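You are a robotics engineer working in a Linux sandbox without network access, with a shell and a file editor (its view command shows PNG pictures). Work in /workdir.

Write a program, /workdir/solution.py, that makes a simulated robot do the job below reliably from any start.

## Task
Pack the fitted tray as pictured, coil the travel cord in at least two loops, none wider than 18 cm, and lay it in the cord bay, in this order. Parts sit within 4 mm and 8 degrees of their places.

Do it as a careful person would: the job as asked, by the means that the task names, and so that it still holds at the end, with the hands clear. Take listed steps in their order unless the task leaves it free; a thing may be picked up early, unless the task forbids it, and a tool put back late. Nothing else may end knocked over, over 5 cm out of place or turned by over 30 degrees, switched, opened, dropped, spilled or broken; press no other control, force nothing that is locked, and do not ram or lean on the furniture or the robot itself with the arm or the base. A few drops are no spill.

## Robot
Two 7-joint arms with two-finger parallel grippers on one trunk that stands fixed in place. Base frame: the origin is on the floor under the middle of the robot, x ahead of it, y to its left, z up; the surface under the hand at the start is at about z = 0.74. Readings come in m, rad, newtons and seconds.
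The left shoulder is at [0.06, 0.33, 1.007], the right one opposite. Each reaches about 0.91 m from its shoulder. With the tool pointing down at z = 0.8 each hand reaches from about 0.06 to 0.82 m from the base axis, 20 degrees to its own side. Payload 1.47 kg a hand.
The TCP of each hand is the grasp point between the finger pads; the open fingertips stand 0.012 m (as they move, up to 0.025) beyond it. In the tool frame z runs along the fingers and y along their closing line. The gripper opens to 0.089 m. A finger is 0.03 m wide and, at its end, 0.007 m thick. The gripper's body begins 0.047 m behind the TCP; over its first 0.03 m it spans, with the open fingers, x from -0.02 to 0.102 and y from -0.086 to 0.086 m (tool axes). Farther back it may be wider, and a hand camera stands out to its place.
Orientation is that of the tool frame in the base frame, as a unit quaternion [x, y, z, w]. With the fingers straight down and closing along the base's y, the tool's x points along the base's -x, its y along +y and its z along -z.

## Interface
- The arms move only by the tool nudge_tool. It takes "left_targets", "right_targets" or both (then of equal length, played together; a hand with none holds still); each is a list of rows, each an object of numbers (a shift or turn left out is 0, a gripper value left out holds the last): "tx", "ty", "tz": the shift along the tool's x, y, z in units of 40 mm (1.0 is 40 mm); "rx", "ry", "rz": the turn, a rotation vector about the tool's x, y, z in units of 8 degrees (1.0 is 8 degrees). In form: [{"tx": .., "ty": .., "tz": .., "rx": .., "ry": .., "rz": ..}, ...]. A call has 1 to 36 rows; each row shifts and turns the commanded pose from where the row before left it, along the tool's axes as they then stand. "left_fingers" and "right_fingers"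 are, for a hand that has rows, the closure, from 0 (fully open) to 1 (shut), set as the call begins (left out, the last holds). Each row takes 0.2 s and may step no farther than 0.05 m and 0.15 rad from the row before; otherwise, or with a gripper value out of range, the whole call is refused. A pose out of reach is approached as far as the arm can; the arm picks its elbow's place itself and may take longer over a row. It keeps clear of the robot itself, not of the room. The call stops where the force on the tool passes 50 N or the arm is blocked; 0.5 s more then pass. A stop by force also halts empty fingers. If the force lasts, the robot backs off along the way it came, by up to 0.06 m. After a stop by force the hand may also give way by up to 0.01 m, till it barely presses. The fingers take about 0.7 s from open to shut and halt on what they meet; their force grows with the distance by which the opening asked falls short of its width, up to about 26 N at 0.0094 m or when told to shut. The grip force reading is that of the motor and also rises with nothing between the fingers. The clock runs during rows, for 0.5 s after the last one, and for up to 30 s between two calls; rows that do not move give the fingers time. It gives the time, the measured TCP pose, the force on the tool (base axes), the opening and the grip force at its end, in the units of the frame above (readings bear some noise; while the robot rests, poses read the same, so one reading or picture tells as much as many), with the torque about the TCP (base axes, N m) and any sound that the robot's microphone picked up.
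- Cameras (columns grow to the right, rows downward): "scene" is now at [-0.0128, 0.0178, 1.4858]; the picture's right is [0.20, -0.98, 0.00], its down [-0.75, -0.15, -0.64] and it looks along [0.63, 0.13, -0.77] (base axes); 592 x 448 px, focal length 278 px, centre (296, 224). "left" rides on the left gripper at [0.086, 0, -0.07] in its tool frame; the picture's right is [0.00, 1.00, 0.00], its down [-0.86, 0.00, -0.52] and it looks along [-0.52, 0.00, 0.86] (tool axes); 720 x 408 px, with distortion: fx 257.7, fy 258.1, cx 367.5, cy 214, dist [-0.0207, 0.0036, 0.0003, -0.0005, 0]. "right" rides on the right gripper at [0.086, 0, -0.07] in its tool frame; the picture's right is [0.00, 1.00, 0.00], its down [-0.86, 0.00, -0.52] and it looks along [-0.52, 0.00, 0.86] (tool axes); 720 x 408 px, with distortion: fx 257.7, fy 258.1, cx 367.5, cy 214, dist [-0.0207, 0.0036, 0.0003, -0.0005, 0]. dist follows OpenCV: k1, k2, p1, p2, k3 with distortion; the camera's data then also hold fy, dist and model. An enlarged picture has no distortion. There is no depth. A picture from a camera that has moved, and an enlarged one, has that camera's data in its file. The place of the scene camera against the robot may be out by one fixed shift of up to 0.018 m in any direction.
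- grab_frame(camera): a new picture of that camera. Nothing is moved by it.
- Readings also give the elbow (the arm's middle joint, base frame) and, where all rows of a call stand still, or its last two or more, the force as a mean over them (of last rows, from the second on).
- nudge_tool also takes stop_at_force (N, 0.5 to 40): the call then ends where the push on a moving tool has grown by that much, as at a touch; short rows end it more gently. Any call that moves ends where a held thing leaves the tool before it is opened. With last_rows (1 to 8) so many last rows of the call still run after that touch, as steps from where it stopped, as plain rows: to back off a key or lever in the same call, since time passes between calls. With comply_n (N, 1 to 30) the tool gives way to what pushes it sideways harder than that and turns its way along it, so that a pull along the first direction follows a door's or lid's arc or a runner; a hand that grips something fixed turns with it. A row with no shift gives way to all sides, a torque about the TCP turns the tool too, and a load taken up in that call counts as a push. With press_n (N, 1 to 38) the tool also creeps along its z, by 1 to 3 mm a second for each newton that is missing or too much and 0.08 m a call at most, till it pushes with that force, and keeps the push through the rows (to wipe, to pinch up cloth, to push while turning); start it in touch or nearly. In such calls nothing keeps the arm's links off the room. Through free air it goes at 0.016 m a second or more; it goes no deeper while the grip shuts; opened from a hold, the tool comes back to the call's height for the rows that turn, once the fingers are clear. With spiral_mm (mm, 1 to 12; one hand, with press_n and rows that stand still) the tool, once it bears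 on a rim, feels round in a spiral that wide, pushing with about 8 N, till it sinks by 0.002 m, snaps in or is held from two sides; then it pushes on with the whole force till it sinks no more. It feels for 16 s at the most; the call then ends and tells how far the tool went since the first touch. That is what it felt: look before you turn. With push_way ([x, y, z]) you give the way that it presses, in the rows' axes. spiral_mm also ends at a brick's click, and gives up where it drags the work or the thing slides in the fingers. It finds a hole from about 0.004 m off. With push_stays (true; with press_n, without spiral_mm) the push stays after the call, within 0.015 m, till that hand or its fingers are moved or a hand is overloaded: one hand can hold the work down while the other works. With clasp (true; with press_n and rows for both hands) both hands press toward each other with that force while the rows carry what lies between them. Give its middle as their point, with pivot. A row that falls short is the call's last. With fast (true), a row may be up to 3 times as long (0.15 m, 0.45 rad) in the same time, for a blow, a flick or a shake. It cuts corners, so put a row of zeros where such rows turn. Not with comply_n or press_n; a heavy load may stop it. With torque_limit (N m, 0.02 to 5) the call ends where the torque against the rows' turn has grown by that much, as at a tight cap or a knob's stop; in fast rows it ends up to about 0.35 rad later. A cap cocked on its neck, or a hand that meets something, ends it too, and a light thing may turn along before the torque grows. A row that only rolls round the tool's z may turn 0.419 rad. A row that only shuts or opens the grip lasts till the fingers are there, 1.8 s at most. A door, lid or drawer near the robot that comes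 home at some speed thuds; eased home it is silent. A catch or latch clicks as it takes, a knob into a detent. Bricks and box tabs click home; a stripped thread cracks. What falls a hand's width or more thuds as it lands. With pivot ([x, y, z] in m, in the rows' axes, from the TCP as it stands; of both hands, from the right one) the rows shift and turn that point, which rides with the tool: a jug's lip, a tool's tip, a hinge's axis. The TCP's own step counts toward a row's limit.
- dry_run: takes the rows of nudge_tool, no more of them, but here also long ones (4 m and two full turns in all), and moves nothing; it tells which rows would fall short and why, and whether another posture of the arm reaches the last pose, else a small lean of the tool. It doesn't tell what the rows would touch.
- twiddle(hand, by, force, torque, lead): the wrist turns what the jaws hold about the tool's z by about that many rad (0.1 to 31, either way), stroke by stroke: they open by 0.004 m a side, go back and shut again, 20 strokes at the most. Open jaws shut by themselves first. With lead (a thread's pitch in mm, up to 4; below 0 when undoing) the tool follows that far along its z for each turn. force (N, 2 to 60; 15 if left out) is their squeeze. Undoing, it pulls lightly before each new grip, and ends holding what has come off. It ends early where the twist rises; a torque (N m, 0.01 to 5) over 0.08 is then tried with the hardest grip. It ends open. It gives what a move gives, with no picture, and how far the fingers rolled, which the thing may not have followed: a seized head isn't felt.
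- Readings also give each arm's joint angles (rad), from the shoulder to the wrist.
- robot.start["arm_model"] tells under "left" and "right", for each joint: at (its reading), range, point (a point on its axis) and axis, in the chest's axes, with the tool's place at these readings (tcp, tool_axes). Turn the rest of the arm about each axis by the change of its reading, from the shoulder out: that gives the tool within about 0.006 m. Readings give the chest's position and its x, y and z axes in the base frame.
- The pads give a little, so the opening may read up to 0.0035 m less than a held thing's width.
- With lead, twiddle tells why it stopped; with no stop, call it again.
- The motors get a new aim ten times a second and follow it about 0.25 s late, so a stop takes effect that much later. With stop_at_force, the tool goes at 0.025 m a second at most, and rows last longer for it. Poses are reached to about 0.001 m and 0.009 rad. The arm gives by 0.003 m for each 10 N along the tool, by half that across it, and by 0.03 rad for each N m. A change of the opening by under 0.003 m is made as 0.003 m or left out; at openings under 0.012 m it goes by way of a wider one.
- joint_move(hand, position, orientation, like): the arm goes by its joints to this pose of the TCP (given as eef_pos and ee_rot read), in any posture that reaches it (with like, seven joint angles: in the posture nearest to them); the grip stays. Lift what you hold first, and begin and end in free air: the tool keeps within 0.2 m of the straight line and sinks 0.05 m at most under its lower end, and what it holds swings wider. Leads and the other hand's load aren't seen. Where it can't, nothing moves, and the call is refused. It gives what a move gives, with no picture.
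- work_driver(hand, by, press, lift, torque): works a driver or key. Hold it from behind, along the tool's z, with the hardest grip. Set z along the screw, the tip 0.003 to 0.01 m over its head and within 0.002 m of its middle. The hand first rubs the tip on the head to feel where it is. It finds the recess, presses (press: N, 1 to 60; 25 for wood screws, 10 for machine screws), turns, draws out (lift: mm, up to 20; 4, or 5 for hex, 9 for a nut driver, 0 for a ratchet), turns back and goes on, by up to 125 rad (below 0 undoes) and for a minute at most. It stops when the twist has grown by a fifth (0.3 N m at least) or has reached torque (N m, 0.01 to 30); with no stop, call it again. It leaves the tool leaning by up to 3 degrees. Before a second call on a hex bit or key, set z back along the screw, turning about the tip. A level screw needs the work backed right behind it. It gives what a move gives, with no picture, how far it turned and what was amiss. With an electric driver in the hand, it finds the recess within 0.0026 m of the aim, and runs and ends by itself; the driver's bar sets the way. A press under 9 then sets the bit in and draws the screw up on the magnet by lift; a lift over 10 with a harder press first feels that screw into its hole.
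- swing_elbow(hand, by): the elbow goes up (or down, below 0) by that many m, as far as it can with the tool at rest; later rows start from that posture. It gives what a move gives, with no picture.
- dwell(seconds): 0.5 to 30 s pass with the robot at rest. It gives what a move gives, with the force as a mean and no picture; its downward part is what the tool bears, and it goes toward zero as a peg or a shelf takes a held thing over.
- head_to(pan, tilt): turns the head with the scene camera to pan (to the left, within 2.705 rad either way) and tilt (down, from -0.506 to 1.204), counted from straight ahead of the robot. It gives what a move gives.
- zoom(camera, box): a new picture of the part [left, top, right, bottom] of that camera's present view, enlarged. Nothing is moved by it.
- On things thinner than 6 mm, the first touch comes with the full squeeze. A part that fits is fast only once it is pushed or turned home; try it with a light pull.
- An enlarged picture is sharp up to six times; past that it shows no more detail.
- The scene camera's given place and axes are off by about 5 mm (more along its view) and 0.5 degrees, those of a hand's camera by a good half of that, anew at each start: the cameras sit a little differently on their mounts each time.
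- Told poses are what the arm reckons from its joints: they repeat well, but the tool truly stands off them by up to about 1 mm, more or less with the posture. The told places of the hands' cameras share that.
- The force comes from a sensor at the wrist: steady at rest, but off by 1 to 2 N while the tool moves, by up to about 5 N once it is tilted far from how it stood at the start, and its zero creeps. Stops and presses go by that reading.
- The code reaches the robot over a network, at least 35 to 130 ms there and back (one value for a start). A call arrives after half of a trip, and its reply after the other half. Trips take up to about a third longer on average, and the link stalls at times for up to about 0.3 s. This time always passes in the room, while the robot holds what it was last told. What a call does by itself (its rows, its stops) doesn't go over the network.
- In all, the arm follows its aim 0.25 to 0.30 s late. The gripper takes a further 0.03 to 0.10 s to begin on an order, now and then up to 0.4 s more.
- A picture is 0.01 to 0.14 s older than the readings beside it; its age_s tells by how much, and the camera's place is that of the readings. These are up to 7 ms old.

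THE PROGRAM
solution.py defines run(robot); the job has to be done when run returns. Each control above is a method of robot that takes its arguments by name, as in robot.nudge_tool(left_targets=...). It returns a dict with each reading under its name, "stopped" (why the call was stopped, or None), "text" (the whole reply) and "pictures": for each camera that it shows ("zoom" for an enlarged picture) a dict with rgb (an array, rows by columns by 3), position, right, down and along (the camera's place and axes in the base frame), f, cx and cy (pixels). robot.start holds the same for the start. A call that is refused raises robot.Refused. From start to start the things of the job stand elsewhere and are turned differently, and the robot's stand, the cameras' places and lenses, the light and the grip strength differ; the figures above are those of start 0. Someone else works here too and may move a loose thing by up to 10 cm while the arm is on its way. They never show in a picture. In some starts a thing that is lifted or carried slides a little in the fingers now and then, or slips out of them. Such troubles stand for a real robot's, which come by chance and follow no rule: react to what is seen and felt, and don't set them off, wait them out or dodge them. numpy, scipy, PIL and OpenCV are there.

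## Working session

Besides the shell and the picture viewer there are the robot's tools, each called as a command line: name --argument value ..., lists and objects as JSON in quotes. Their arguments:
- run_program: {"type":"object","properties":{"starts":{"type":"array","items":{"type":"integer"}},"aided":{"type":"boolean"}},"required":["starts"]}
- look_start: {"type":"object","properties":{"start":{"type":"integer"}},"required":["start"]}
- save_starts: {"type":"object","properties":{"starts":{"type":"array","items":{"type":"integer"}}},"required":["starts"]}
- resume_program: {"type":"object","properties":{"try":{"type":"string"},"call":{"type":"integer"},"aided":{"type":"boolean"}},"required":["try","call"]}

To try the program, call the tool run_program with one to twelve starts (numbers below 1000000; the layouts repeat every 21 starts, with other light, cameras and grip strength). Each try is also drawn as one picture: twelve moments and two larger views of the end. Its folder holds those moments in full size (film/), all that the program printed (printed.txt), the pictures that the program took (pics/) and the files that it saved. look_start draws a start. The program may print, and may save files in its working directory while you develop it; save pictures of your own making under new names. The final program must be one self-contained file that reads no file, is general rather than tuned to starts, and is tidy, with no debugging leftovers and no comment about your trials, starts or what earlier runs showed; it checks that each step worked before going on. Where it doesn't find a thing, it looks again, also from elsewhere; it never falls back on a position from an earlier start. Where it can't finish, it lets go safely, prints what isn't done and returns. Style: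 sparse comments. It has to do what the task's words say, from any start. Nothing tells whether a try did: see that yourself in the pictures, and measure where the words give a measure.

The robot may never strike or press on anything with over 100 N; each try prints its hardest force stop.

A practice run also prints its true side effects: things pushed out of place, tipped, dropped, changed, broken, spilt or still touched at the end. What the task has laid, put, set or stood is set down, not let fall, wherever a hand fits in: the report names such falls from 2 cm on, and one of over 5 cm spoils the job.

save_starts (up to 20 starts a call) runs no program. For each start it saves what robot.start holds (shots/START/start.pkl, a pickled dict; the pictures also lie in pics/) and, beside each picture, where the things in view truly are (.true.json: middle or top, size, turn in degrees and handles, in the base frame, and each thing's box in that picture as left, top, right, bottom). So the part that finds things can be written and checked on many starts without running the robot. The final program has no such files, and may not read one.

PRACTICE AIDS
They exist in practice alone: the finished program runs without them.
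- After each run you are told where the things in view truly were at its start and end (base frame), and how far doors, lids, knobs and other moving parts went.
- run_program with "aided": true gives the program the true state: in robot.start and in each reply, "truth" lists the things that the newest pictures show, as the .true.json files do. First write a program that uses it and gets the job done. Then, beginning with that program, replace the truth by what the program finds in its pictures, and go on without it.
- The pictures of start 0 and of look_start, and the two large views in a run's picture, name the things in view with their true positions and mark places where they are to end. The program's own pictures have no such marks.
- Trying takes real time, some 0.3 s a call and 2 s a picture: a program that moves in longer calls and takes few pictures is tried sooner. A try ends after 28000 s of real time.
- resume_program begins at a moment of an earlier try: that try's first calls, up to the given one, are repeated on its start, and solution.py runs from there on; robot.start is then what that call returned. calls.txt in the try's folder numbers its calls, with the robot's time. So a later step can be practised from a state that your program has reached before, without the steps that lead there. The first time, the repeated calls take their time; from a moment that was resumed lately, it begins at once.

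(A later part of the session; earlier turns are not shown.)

```bash
cd /workdir; cat dev/src/00_head.py dev/src/10_arm.py dev/src/20_view.py dev/src/55_move.py; cat dev/shim.py dev/t_s12.py dev/lib.py
```

```text
"""Pack the fitted tray as its leaflet shows, then coil the travel cord into the cord bay."""
import collections
import itertools

import cv2
import numpy as np
from scipy.ndimage import gaussian_filter1d, maximum_filter1d
from scipy.optimize import least_squares
from scipy.spatial import cKDTree
from scipy.spatial.transform import Rotation as Rot

TABLE = 0.74
FLOOR = TABLE + 0.005
RIM = TABLE + 0.0288
UP = np.array([0.0, 0.0, 1.0])
FULL_GAP = 0.0889


class Trouble(Exception):
    """A step did not work out and may be tried again."""


def vec(*values):
    return np.array(values, float)


def unit(v):
    return v / (np.linalg.norm(v, axis=-1, keepdims=True) + 1e-12)


def turn(rotvec):
    return Rot.from_rotvec(rotvec).as_matrix()


def yawed(angle):
    return turn(np.multiply.outer(angle, UP))


def rotvec(R):
    return Rot.from_matrix(R).as_rotvec()


def spin_of(R):
    """The part of a rotation that is a turn about the vertical."""
    return wrap(2 * np.arctan2(*Rot.from_matrix(R).as_quat()[2:]))


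def heading(v):
    return np.arctan2(v[..., 1], v[..., 0])


def wrap(angle, period=2 * np.pi):
    return (angle + period / 2) % period - period / 2


def resample(line, step):
    """Evenly spaced points along a line of points."""
    length = np.r_[0, np.linalg.norm(np.diff(line[:, :3], axis=0), axis=1).cumsum()]
    s = np.linspace(0, length[-1], int(length[-1] / step) + 2)
    return np.array([np.interp(s, length, column) for column in line.T]).T


def aim(yaw=0.0, pitch=0.0, roll=0.0):
    """Fingers down, tipped toward the heading yaw by pitch; at roll 0 the camera leads."""
    return Rot.from_euler("ZYZ", [yaw, -pitch, roll]).as_matrix() @ np.diag([1.0, -1.0, -1.0])


# ---------------------------------------------------------------- arms

def tip_depth(gap):
    """How far the fingertips stand beyond the TCP at this opening."""
    return np.sqrt(0.055 ** 2 - (gap / 2 - 0.009) ** 2) - 0.03004


class Chain:
    """Kinematics of one arm, for many postures at once."""

    def __init__(self, start, side):
        model = start["arm_model"][side]
        origin, axes = np.array(start["chest position"]), np.array(start["chest axes"])
        self.at = np.array(model["at"])
        self.low, self.high = np.array(model["range"]).T
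        self.points = origin + np.array(model["point"]) @ axes
        self.axes = unit(np.array(model["axis"]) @ axes)
        self.tcp = origin + np.array(model["tcp"]) @ axes
        self.tool = turn(rotvec((np.array(model["tool_axes"]) @ axes).T))
        self.cross = np.array([np.cross(np.eye(3), a) for a in self.axes])
        self.shoulder = self.points[0]

    def forward(self, q):
        q = np.atleast_2d(q)
        R, t = np.tile(np.eye(3), (len(q), 1, 1)), np.zeros((len(q), 3))
        points, axes = np.zeros((2, len(q), 7, 3))
        for i, K in enumerate(self.cross):
            points[:, i], axes[:, i] = R @ self.points[i] + t, R @ self.axes[i]
            d = (q[:, i] - self.at[i])[:, None, None]
            R = R @ (np.eye(3) + np.sin(d) * K + (1 - np.cos(d)) * (K @ K))
            t = points[:, i] - R @ self.points[i]
        return R @ self.tcp + t, R @ self.tool, points, axes

    def near_enough(self, p, R):
        """A quick test that leaves out poses far beyond the arm's reach."""
        return np.linalg.norm(p - 0.247 * R[:, :, 2] - self.shoulder, axis=1) < 0.73

    def inverse(self, p, R, q=None, steps=40, swivel=0.0):
        """Joint angles with the elbow high, and how far they miss the pose."""
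        p, R = np.atleast_2d(p), np.reshape(R, (-1, 3, 3))
        if q is None:
            q = np.tile([0, 0.3, 0, 1.5, 0, 1.3, 0], (len(p), 1))
            q[:, 0] = np.sign(self.axes[0, 2]) * heading(p - self.shoulder)
            _, Q, _, axes = self.forward(q)
            Q = turn(np.cross(Q[:, :, 2], R[:, :, 2])) @ Q
            sine = (np.cross(Q[:, :, 0], R[:, :, 0]) * R[:, :, 2]).sum(1) * (axes[:, 6, 2] * -1).round()
            q[:, 6] = np.arctan2(sine, (Q[:, :, 0] * R[:, :, 0]).sum(1))
        q = np.array(np.broadcast_to(q, (len(p), 7)))
        for i in range(steps):
            t, Q, points, axes = self.forward(q)
            miss = np.c_[p - t, 0.3 * rotvec(R @ Q.transpose(0, 2, 1))]
            Jt = np.concatenate([np.cross(axes, t[:, None] - points), 0.3 * axes], 2)
            J = Jt.transpose(0, 2, 1)
            wish = np.zeros_like(q)
            wish[:, 2] = 0.3 * (swivel - q[:, 2]) * (i < steps - 8)
            rest = miss[..., None] - J @ wish[..., None]
            step = wish + (Jt @ np.linalg.solve(J @ Jt + 4e-4 * np.eye(6), rest))[..., 0]
            step *= np.minimum(1, 0.4 / (np.abs(step).max(1, keepdims=True) + 1e-9))
            q = np.clip(q + step, self.low + 0.05, self.high - 0.05)
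        return q, np.linalg.norm(miss, axis=1)


class Link:
    """The robot together with its newest readings."""

    def __init__(self, robot):
        self.robot, self.reading = robot, dict(robot.start)

    def call(self, control, **arguments):
        try:
            reply = getattr(self.robot, control)(**arguments)
        except self.robot.Refused as refusal:
            raise Trouble(f"{control} was refused: {refusal}") from None
        self.reading.update(reply)
        return reply


class Hand:
    def __init__(self, link, side):
        self.link, self.side = link, side
        self.chain = Chain(link.reading, side)
        self.mount, self.tint = np.zeros(6), None

    def read(self, name):
        return np.array(self.link.reading[f"{self.side}_{name}"], float)

    @property
    def p(self):
        return self.read("eef_pos")

    @property
    def R(self):
        return Rot.from_quat(self.read("ee_rot")).as_matrix()

    @property
    def gap(self):
        return float(self.read("finger_gap"))

    def rows(self, poses, step=0.035):
        p, R, rows = self.p, self.R, []
        for q, Q in poses:
            spin = rotvec(R.T @ Q)
            n = max(1, int(np.ceil(max(np.linalg.norm(q - p) / step, np.linalg.norm(spin) / 0.135))))
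            for i in range(n):
                values = np.r_[(q - p) @ R @ turn(spin * i / n) / 0.04, np.degrees(spin) / 8] / n
                rows.append(dict(zip(("tx", "ty", "tz", "rx", "ry", "rz"), values.tolist())))
            p, R = q, Q
        return rows

    def follow(self, poses, step=0.035, **options):
        """Move through the poses; gives the reason if the move was stopped."""
        rows = self.rows(poses, step)
        for i in range(0, len(rows), 36):
            reply = self.link.call("nudge_tool", **{f"{self.side}_targets": rows[i:i + 36]}, **options)
            if reply["stopped"]:
                return reply["stopped"]
        return None

    def move(self, p, R=None, step=0.035, **options):
        return self.follow([(np.array(p, float), self.R if R is None else R)], step, **options)

    def jump(self, p, R, like=None):
        """Go to a pose in free air by the joints."""
        if like is None:
            q, miss = self.chain.inverse(p, R)
            if miss[0] > 0.002:
                raise Trouble("a pose is out of reach")
            like = q[0]
        reply = self.link.call("joint_move", hand=self.side, position=np.array(p, float).tolist(),
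                               orientation=Rot.from_matrix(R).as_quat().tolist(), like=like.tolist())
        if reply["stopped"]:
            raise Trouble(f"the {self.side} arm was stopped: {reply['stopped']}")

    def fingers(self, gap):
        closure = float(np.clip(1 - gap / FULL_GAP, 0, 1))
        self.link.call("nudge_tool", **{f"{self.side}_targets": [{}], f"{self.side}_fingers": closure})
        return self.gap

    def look(self, point=None, size=0.1):
        """An undistorted picture: the whole view, or enlarged round a point."""
        box = [0, 0, 720, 408]
        if point is not None:
            c = ((point - self.p) @ self.R - CAMERA_AT) @ CAMERA_AXES
            half = np.clip(129 * size / c[2], 34, 204) * vec(720 / 408, 1)
            middle = np.clip(vec(367, 214) + 258 * c[:2] / c[2], half, vec(720, 408) - half)
            box = np.r_[middle - half, middle + half].round().astype(int).tolist()
        picture = self.link.call("zoom", camera=self.side, box=box)["pictures"]["zoom"]
        return View(picture, self.p, self.gap, self.mount, self.tint)


# ---------------------------------------------------------------- pictures

CAMERA_AT = vec(0.086, 0, -0.07)
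CAMERA_AXES = turn(rotvec(np.array([[0, 1, 0], [-0.8565, 0, -0.5161], [-0.5161, 0, 0.8565]]).T))


def box_points(x, y, z):
    return np.array(list(itertools.product(x, y, z)), float)


def gripper_pieces(gap):
    """Convex pieces that cover the gripper, in tool axes."""
    tip, half = tip_depth(gap), gap / 2
    pieces = [box_points((-0.02, 0.03), (-0.06, 0.06), (-0.065, -0.047))]
    for sign in (-1, 1):
        pad = box_points((-0.016, 0.016), (half - 0.001, half + 0.008), (tip - 0.045, tip + 0.001))
        back = box_points((-0.016, 0.016), (half, half + 0.017), (tip - 0.045, tip - 0.02))
        lever = box_points((-0.016, 0.018), (0.005, half * 0.6 + 0.055), (-0.06, -0.05))
        pieces += [np.r_[pad, back] * [1, sign, 1], np.r_[back[::2], lever] * [1, sign, 1]]
    return pieces


class View:
    """A picture of a hand camera with its place; mount is that hand's correction."""

    def __init__(self, picture, tcp, gap, mount, tint=None):
        self.rgb = cv2.GaussianBlur(np.asarray(picture["rgb"], np.float32), (0, 0), 0.7)
        self.f, self.centre = picture["f"], vec(picture["cx"], picture["cy"]) - 0.5
        self.told = turn(rotvec(np.array([picture["right"], picture["down"], picture["along"]]).T))
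        self.tcp, self.gap, self.tool = tcp, gap, self.told @ CAMERA_AXES.T
        self.tint, self.paints = tint, None
        self.place(mount)

    def place(self, mount):
        self.p = self.tcp + self.tool @ CAMERA_AT + self.told @ mount[:3]
        self.axes = self.told @ turn(mount[3:])

    def project(self, X):
        c = (X - self.p) @ self.axes
        return self.centre + self.f * c[..., :2] / np.maximum(c[..., 2:], 1e-3)

    def scale(self, X):
        """Pixels per metre at this point."""
        return self.f / np.linalg.norm(X - self.p)

    def on_plane(self, uv, z):
        ray = np.concatenate([(uv - self.centre) / self.f, np.ones_like(uv[..., :1])], -1) @ self.axes.T
        return self.p + ray * (z - self.p[2]) / np.minimum(ray[..., 2:], -1e-3)

    def cover(self, pieces):
        mask = np.zeros(self.rgb.shape[:2], np.uint8)
        for piece in pieces:
            hull = cv2.convexHull(np.clip(self.project(piece), -2e4, 2e4).astype(np.float32))
            cv2.fillConvexPoly(mask, (hull * 8).round().astype(np.int32), 1, shift=3)
        return mask > 0

    def gripper(self):
        return self.cover([self.tcp + piece @ self.tool.T for piece in gripper_pieces(self.gap)])


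def sample(image, uv, outside=np.nan):
    """Interpolated values of an image at any array of pixel places."""
    flat = np.asarray(uv, np.float32).reshape(-1, 2)
    grid = np.r_[flat, np.zeros((-len(flat) % 1024, 2), np.float32)].reshape(-1, 1024, 2)
    values = cv2.remap(image, grid, None, cv2.INTER_LINEAR, borderMode=cv2.BORDER_CONSTANT,
                       borderValue=(outside,) * 4)
    return values.reshape(-1, *image.shape[2:])[:len(flat)].reshape(*uv.shape[:-1], *image.shape[2:])


def disc(radius):
    return cv2.getStructuringElement(cv2.MORPH_ELLIPSE, (2 * int(round(radius)) + 1,) * 2)


def viewpoint(eye, target, facing=0.0):
    """The tool pose at which its camera looks from eye at target, the picture's top toward facing."""
    along = unit(target - eye)
    right = unit(np.cross(along, yawed(facing)[:, 0] + 0.3 * UP))
    R = np.array([right, np.cross(along, right), along]).T @ CAMERA_AXES.T
    return eye - R @ CAMERA_AT, R


# ---------------------------------------------------------------- moving about

SAFE = 0.04


def outward(hand, p):
    return unit((p - hand.chain.shoulder) * [1, 1, 0])


class Bench:
    """Both arms in the room."""

    def __init__(self, robot):
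        self.link, self.room = Link(robot), Room()
        self.hands = self.left, self.right = Hand(self.link, "left"), Hand(self.link, "right")

    def aloft(self, hand, relief, p, R, extra, q=None):
        """A pose well clear of everything that is reached from this one in a straight line."""
        gap, up = hand.gap, max(0, SAFE + extra - relief.hand(p, R, hand.gap, 0.024))
        spots = np.array([p + min(up, 0.3) * UP - pull * outward(hand, p) for pull in (0, 0.02, 0.04, 0.07, 0.1, 0.15, 0.2)])
        angles, miss = hand.chain.inverse(spots, np.tile(R, (len(spots), 1, 1)), q, swivel=0 if q is None else q[2])
        for spot, q in zip(spots[miss < 0.001], angles[miss < 0.001]):
            line = relief.hand(np.linspace(p, spot, 12), R, gap, 0.004)
            if line.min() >= min(line[0], 0.01) - 0.001 and relief.hand(spot, R, gap, 0.024) > SAFE - 0.005:
                return spot, q
        return None

    def travel(self, hand, p, R):
        """Take the empty hand to a pose, over everything in between."""
        if np.linalg.norm(hand.p - p) < 0.004 and np.linalg.norm(rotvec(hand.R.T @ R)) < 0.03:
            return
        relief, now = self.room.relief(), hand.read("joint angles")
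        for extra in (0, 0.03, 0.07, 0.12, 0.2):
            start, goal = self.aloft(hand, relief, hand.p, hand.R, extra, now), self.aloft(hand, relief, p, R, extra)
            if start is None or goal is None:
                continue
            tcp, tool, joints, _ = hand.chain.forward(np.linspace(start[1], goal[1], 20))
            if relief.hand(tcp, tool, hand.gap, 0.016).min() > SAFE - 0.015 and relief.arm(joints).min() > 0:
                if np.linalg.norm(start[0] - hand.p) > 0.002:
                    hand.move(start[0])
                hand.jump(goal[0], R, goal[1])
                if np.linalg.norm(goal[0] - p) > 0.002 and hand.move(p, R):
                    raise Trouble(f"the {hand.side} hand was held up on its way")
                return
        raise Trouble(f"there is no clear way for the {hand.side} hand")

    def park(self, hand):
        side = 0.28 if hand is self.left else -0.45
        self.travel(hand, vec(0.33, side, 1.08), aim())

    def go(self, hand, p, R):
        """Travel with the other arm out of the way."""
        self.park(self.left if hand is self.right else self.right)
        try:
            self.travel(hand, p, R)
        except Trouble as why:
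            log("via park:", why)  #D
            self.park(hand)
            self.travel(hand, p, R)

    def glance(self, hand, eye, target, facing, size=None):
        """A picture of the target from about there, or None if the hand cannot get there."""
        relief = self.room.relief()
        tries = [viewpoint(eye - pull * outward(hand, eye), target, np.radians(facing + more))
                 for pull in (0, 0.03, 0.06, 0.1, 0.15, 0.2) for more in (0, 30, -30)]
        p, R = map(np.array, zip(*tries))
        q, miss = hand.chain.inverse(p, R)
        fine = (miss < 0.001) & (relief.hand(p, R, hand.gap, 0.024) > SAFE) & (relief.arm(hand.chain.forward(q)[2]) > 0)
        for i in np.flatnonzero(fine)[:2]:
            try:
                self.go(hand, p[i], R[i])
                return hand.look() if size is None else hand.look(target, size)
            except Trouble as why:
                log("glance:", why)  #D
        return None

    def tour(self, hand, centre, stops, size=None):
        """Pictures from several stops: (eye, target) from the centre, and the heading faced."""
        centre = vec(centre[0], centre[1], TABLE)
        views = [self.glance(hand, centre + eye, centre + [*target, 0], facing, size) for eye, target, facing in stops]
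        views = [view for view in views if view is not None]
        if not views:
            raise Trouble(f"the {hand.side} hand cannot get a view")
        return views


import pickle
def shim(robot):
    if 'arm_model' not in robot.start:
        r = robot.dwell(seconds=0.5); robot.start.update({k: v for k, v in r.items() if k != 'pictures'})
        robot.start['chest position'] = [0, 0, 0]; robot.start['chest axes'] = np.eye(3); robot.start['arm_model'] = {}
        for h, g in (('left', 1), ('right', -1)):
            y = .33 * g
            robot.start['arm_model'][h] = dict(at=[0] * 7, range=[[-3.05433, 3.05433], [-2.02458, 2.05949], [-3.05433, 3.05433], [-0.05236, 3.15905], [-3.05433, 3.05433], [-1.65806, 3.10669], [-3.05433, 3.05433]],
                 point=[[.06, y, 1.007], [.06, y, 1.007], [.06, y, 1.3], [.1125, y, 1.3], [.035, y, 1.6425], [.035, y, 1.6425], [-.041, y, 1.7395]],
                 axis=[[0, 0, -g], [0, 1., 0]] * 3 + [[0, 0, -g]], tcp=[-.041, y, 1.8893], tool_axes=np.diag([-1., -1, 1]))
SAVED = []; TAG = ['']
_init = View.__init__
def _keep(self, picture, tcp, gap, mount, tint=None):
    _init(self, picture, tcp, gap, mount, tint); self.n = len(SAVED)
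    SAVED.append(dict(picture, tcp=tcp, gap=gap, mount=np.array(mount), tint=tint, tag=TAG[0]))
View.__init__ = _keep
def dump(): pickle.dump(SAVED, open('pics.pkl', 'wb'))
CAL0 = {'left': np.array([-2.0, 0.8, -8.1, 0.7, -0.3, 2.3]) / 1000, 'right': np.array([-3.2, -0.4, 3.5, -0.3, -0.9, -4.3]) / 1000}
np.set_printoptions(precision=4, suppress=True, linewidth=200)
def log(*a): print(*[np.round(x, 4 if np.abs(x).max() < 1.0 else 1) if isinstance(x, np.ndarray) and x.size else x[:18] + '..' + x[30:75] if isinstance(x, str) and x.startswith('stopped') else x for x in a], f'#{len(SAVED)}', file=open('log.txt', 'a'), flush=True)
def keep(b): pickle.dump((b.room.tray, b.room.parts, b.left.mount, b.left.tint, b.right.mount, b.right.tint, b.room.seen, b.room.walls), open('room.pkl', 'wb'))
TN={'diffuser':'diffuser bowl','nozzle':'styling nozzle','adapter':'plug adapter','spray':'heat spray','cap':'heat spray cap','brush':'round brush','dryer':'blue travel dryer','plug':'travel dryer plug','tray':'fitted tray'}
def truth(b, name):
    t = b.link.reading.get('truth') or []; t = t['things'] if isinstance(t, dict) else t
    return next((x for x in t if x['name'] == TN[name]), None)
def spy(b):
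    cf = b.confirm
    def confirm(name, views, *a):
        out = cf(name, views, *a); t = truth(b, name)
        if t and not out: log('TRUEAT', name, t['centre'], t['tilt'], t['yaw'])
        return out
    b.confirm = confirm
NCALL = [0]
_call = Link.call
def counted(self, control, **a): NCALL[0] += 1; return _call(self, control, **a)
Link.call = counted
from lib import *
class Rb: start=fakestart()
def bench(run):
    b=Coiler(Rb); r=b.room
    r.tray,r.parts,b.left.mount,b.left.tint,b.right.mount,b.right.tint,r.seen,r.walls=pickle.load(open(sorted(__import__('glob').glob(f'runs/{run}*'))[0]+'/room.pkl','rb')); return b
if __name__=='__main__':
    b=bench('051_start12'); V=load('051_start12'); vs=V[8:12]
    for v in V: v.place(b.right.mount); v.tint=b.right.tint
    sp=b.spots(vs); d=np.linalg.norm(sp[:,:2]-[.4576,-.3988],axis=1); print(len(sp),d.min())
    for vs in (V[8:12],V[43:47],V[87:91]):
        T,s=find('adapter',vs,sp[d<.03]); print(T[:3,3],s,likeness('adapter',T,vs))
        print([g[:2,3].round(3).tolist() for g in guesses('adapter',vs,sp,[frame(0,yawed(y)) for y in np.arange(0,np.pi,np.pi/8)],12)])
    ims=[dots(v,np.concatenate(placed('adapter',T))[::7]) for v in V[8:12]]
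    cv2.imwrite('/tmp/a.png',np.vstack([np.hstack(ims[:2]),np.hstack(ims[2:])])[...,::-1])
import glob as _g, os as _o
for _f in sorted(_g.glob('/workdir/dev/src/*.py')): exec(compile(open(_f).read(), _f, 'exec'))
import pickle, time, sys
from mont import mont
np.set_printoptions(precision=4, suppress=True, linewidth=200)
def load(run, tag=None):
    d = sorted(_g.glob(f'/workdir/runs/{run}*'))[0]; out = []
    for p in pickle.load(open(d + '/pics.pkl', 'rb')):
        if 'mount' in p and (tag is None or p['tag'] == tag):
            v = View(p, p['tcp'], p['gap'], p['mount'], p.get('tint')); v.raw = p; v.tag = p['tag']; out.append(v)
    return out
def dots(v, X, col=(255, 0, 0), im=None, r=1.2):
    im = np.ascontiguousarray(v.raw['rgb']).copy() if im is None else im
    for u in v.project(np.reshape(X, (-1, 3))):
        if np.abs(u).max() < 5e3: cv2.circle(im, tuple(np.round(u * 16).astype(int)), int(r * 16), col, -1, cv2.LINE_AA, 4)
    return im
def fakestart():
    return pickle.load(open('/workdir/shots/0/start.pkl', 'rb'))
def log(*a): pass
```

```bash
cd /workdir; ls runs | tail -40
```

```text
041_start2
042_start2
043_start2
044_start2
045_start2
046_start2
047_start2
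048_start10
048_start11
048_start8
048_start9
049_start8
050_start3
051_start12
051_start13
051_start14
051_start15
051_start16
051_start17
051_start18
051_start19
051_start21
051_start22
051_start23
051_start24
052_start22
053_start22
054_start22
055_start25
055_start26
055_start27
055_start28
055_start29
055_start30
055_start31
055_start32
055_start33
055_start34
055_start35
055_start36
```

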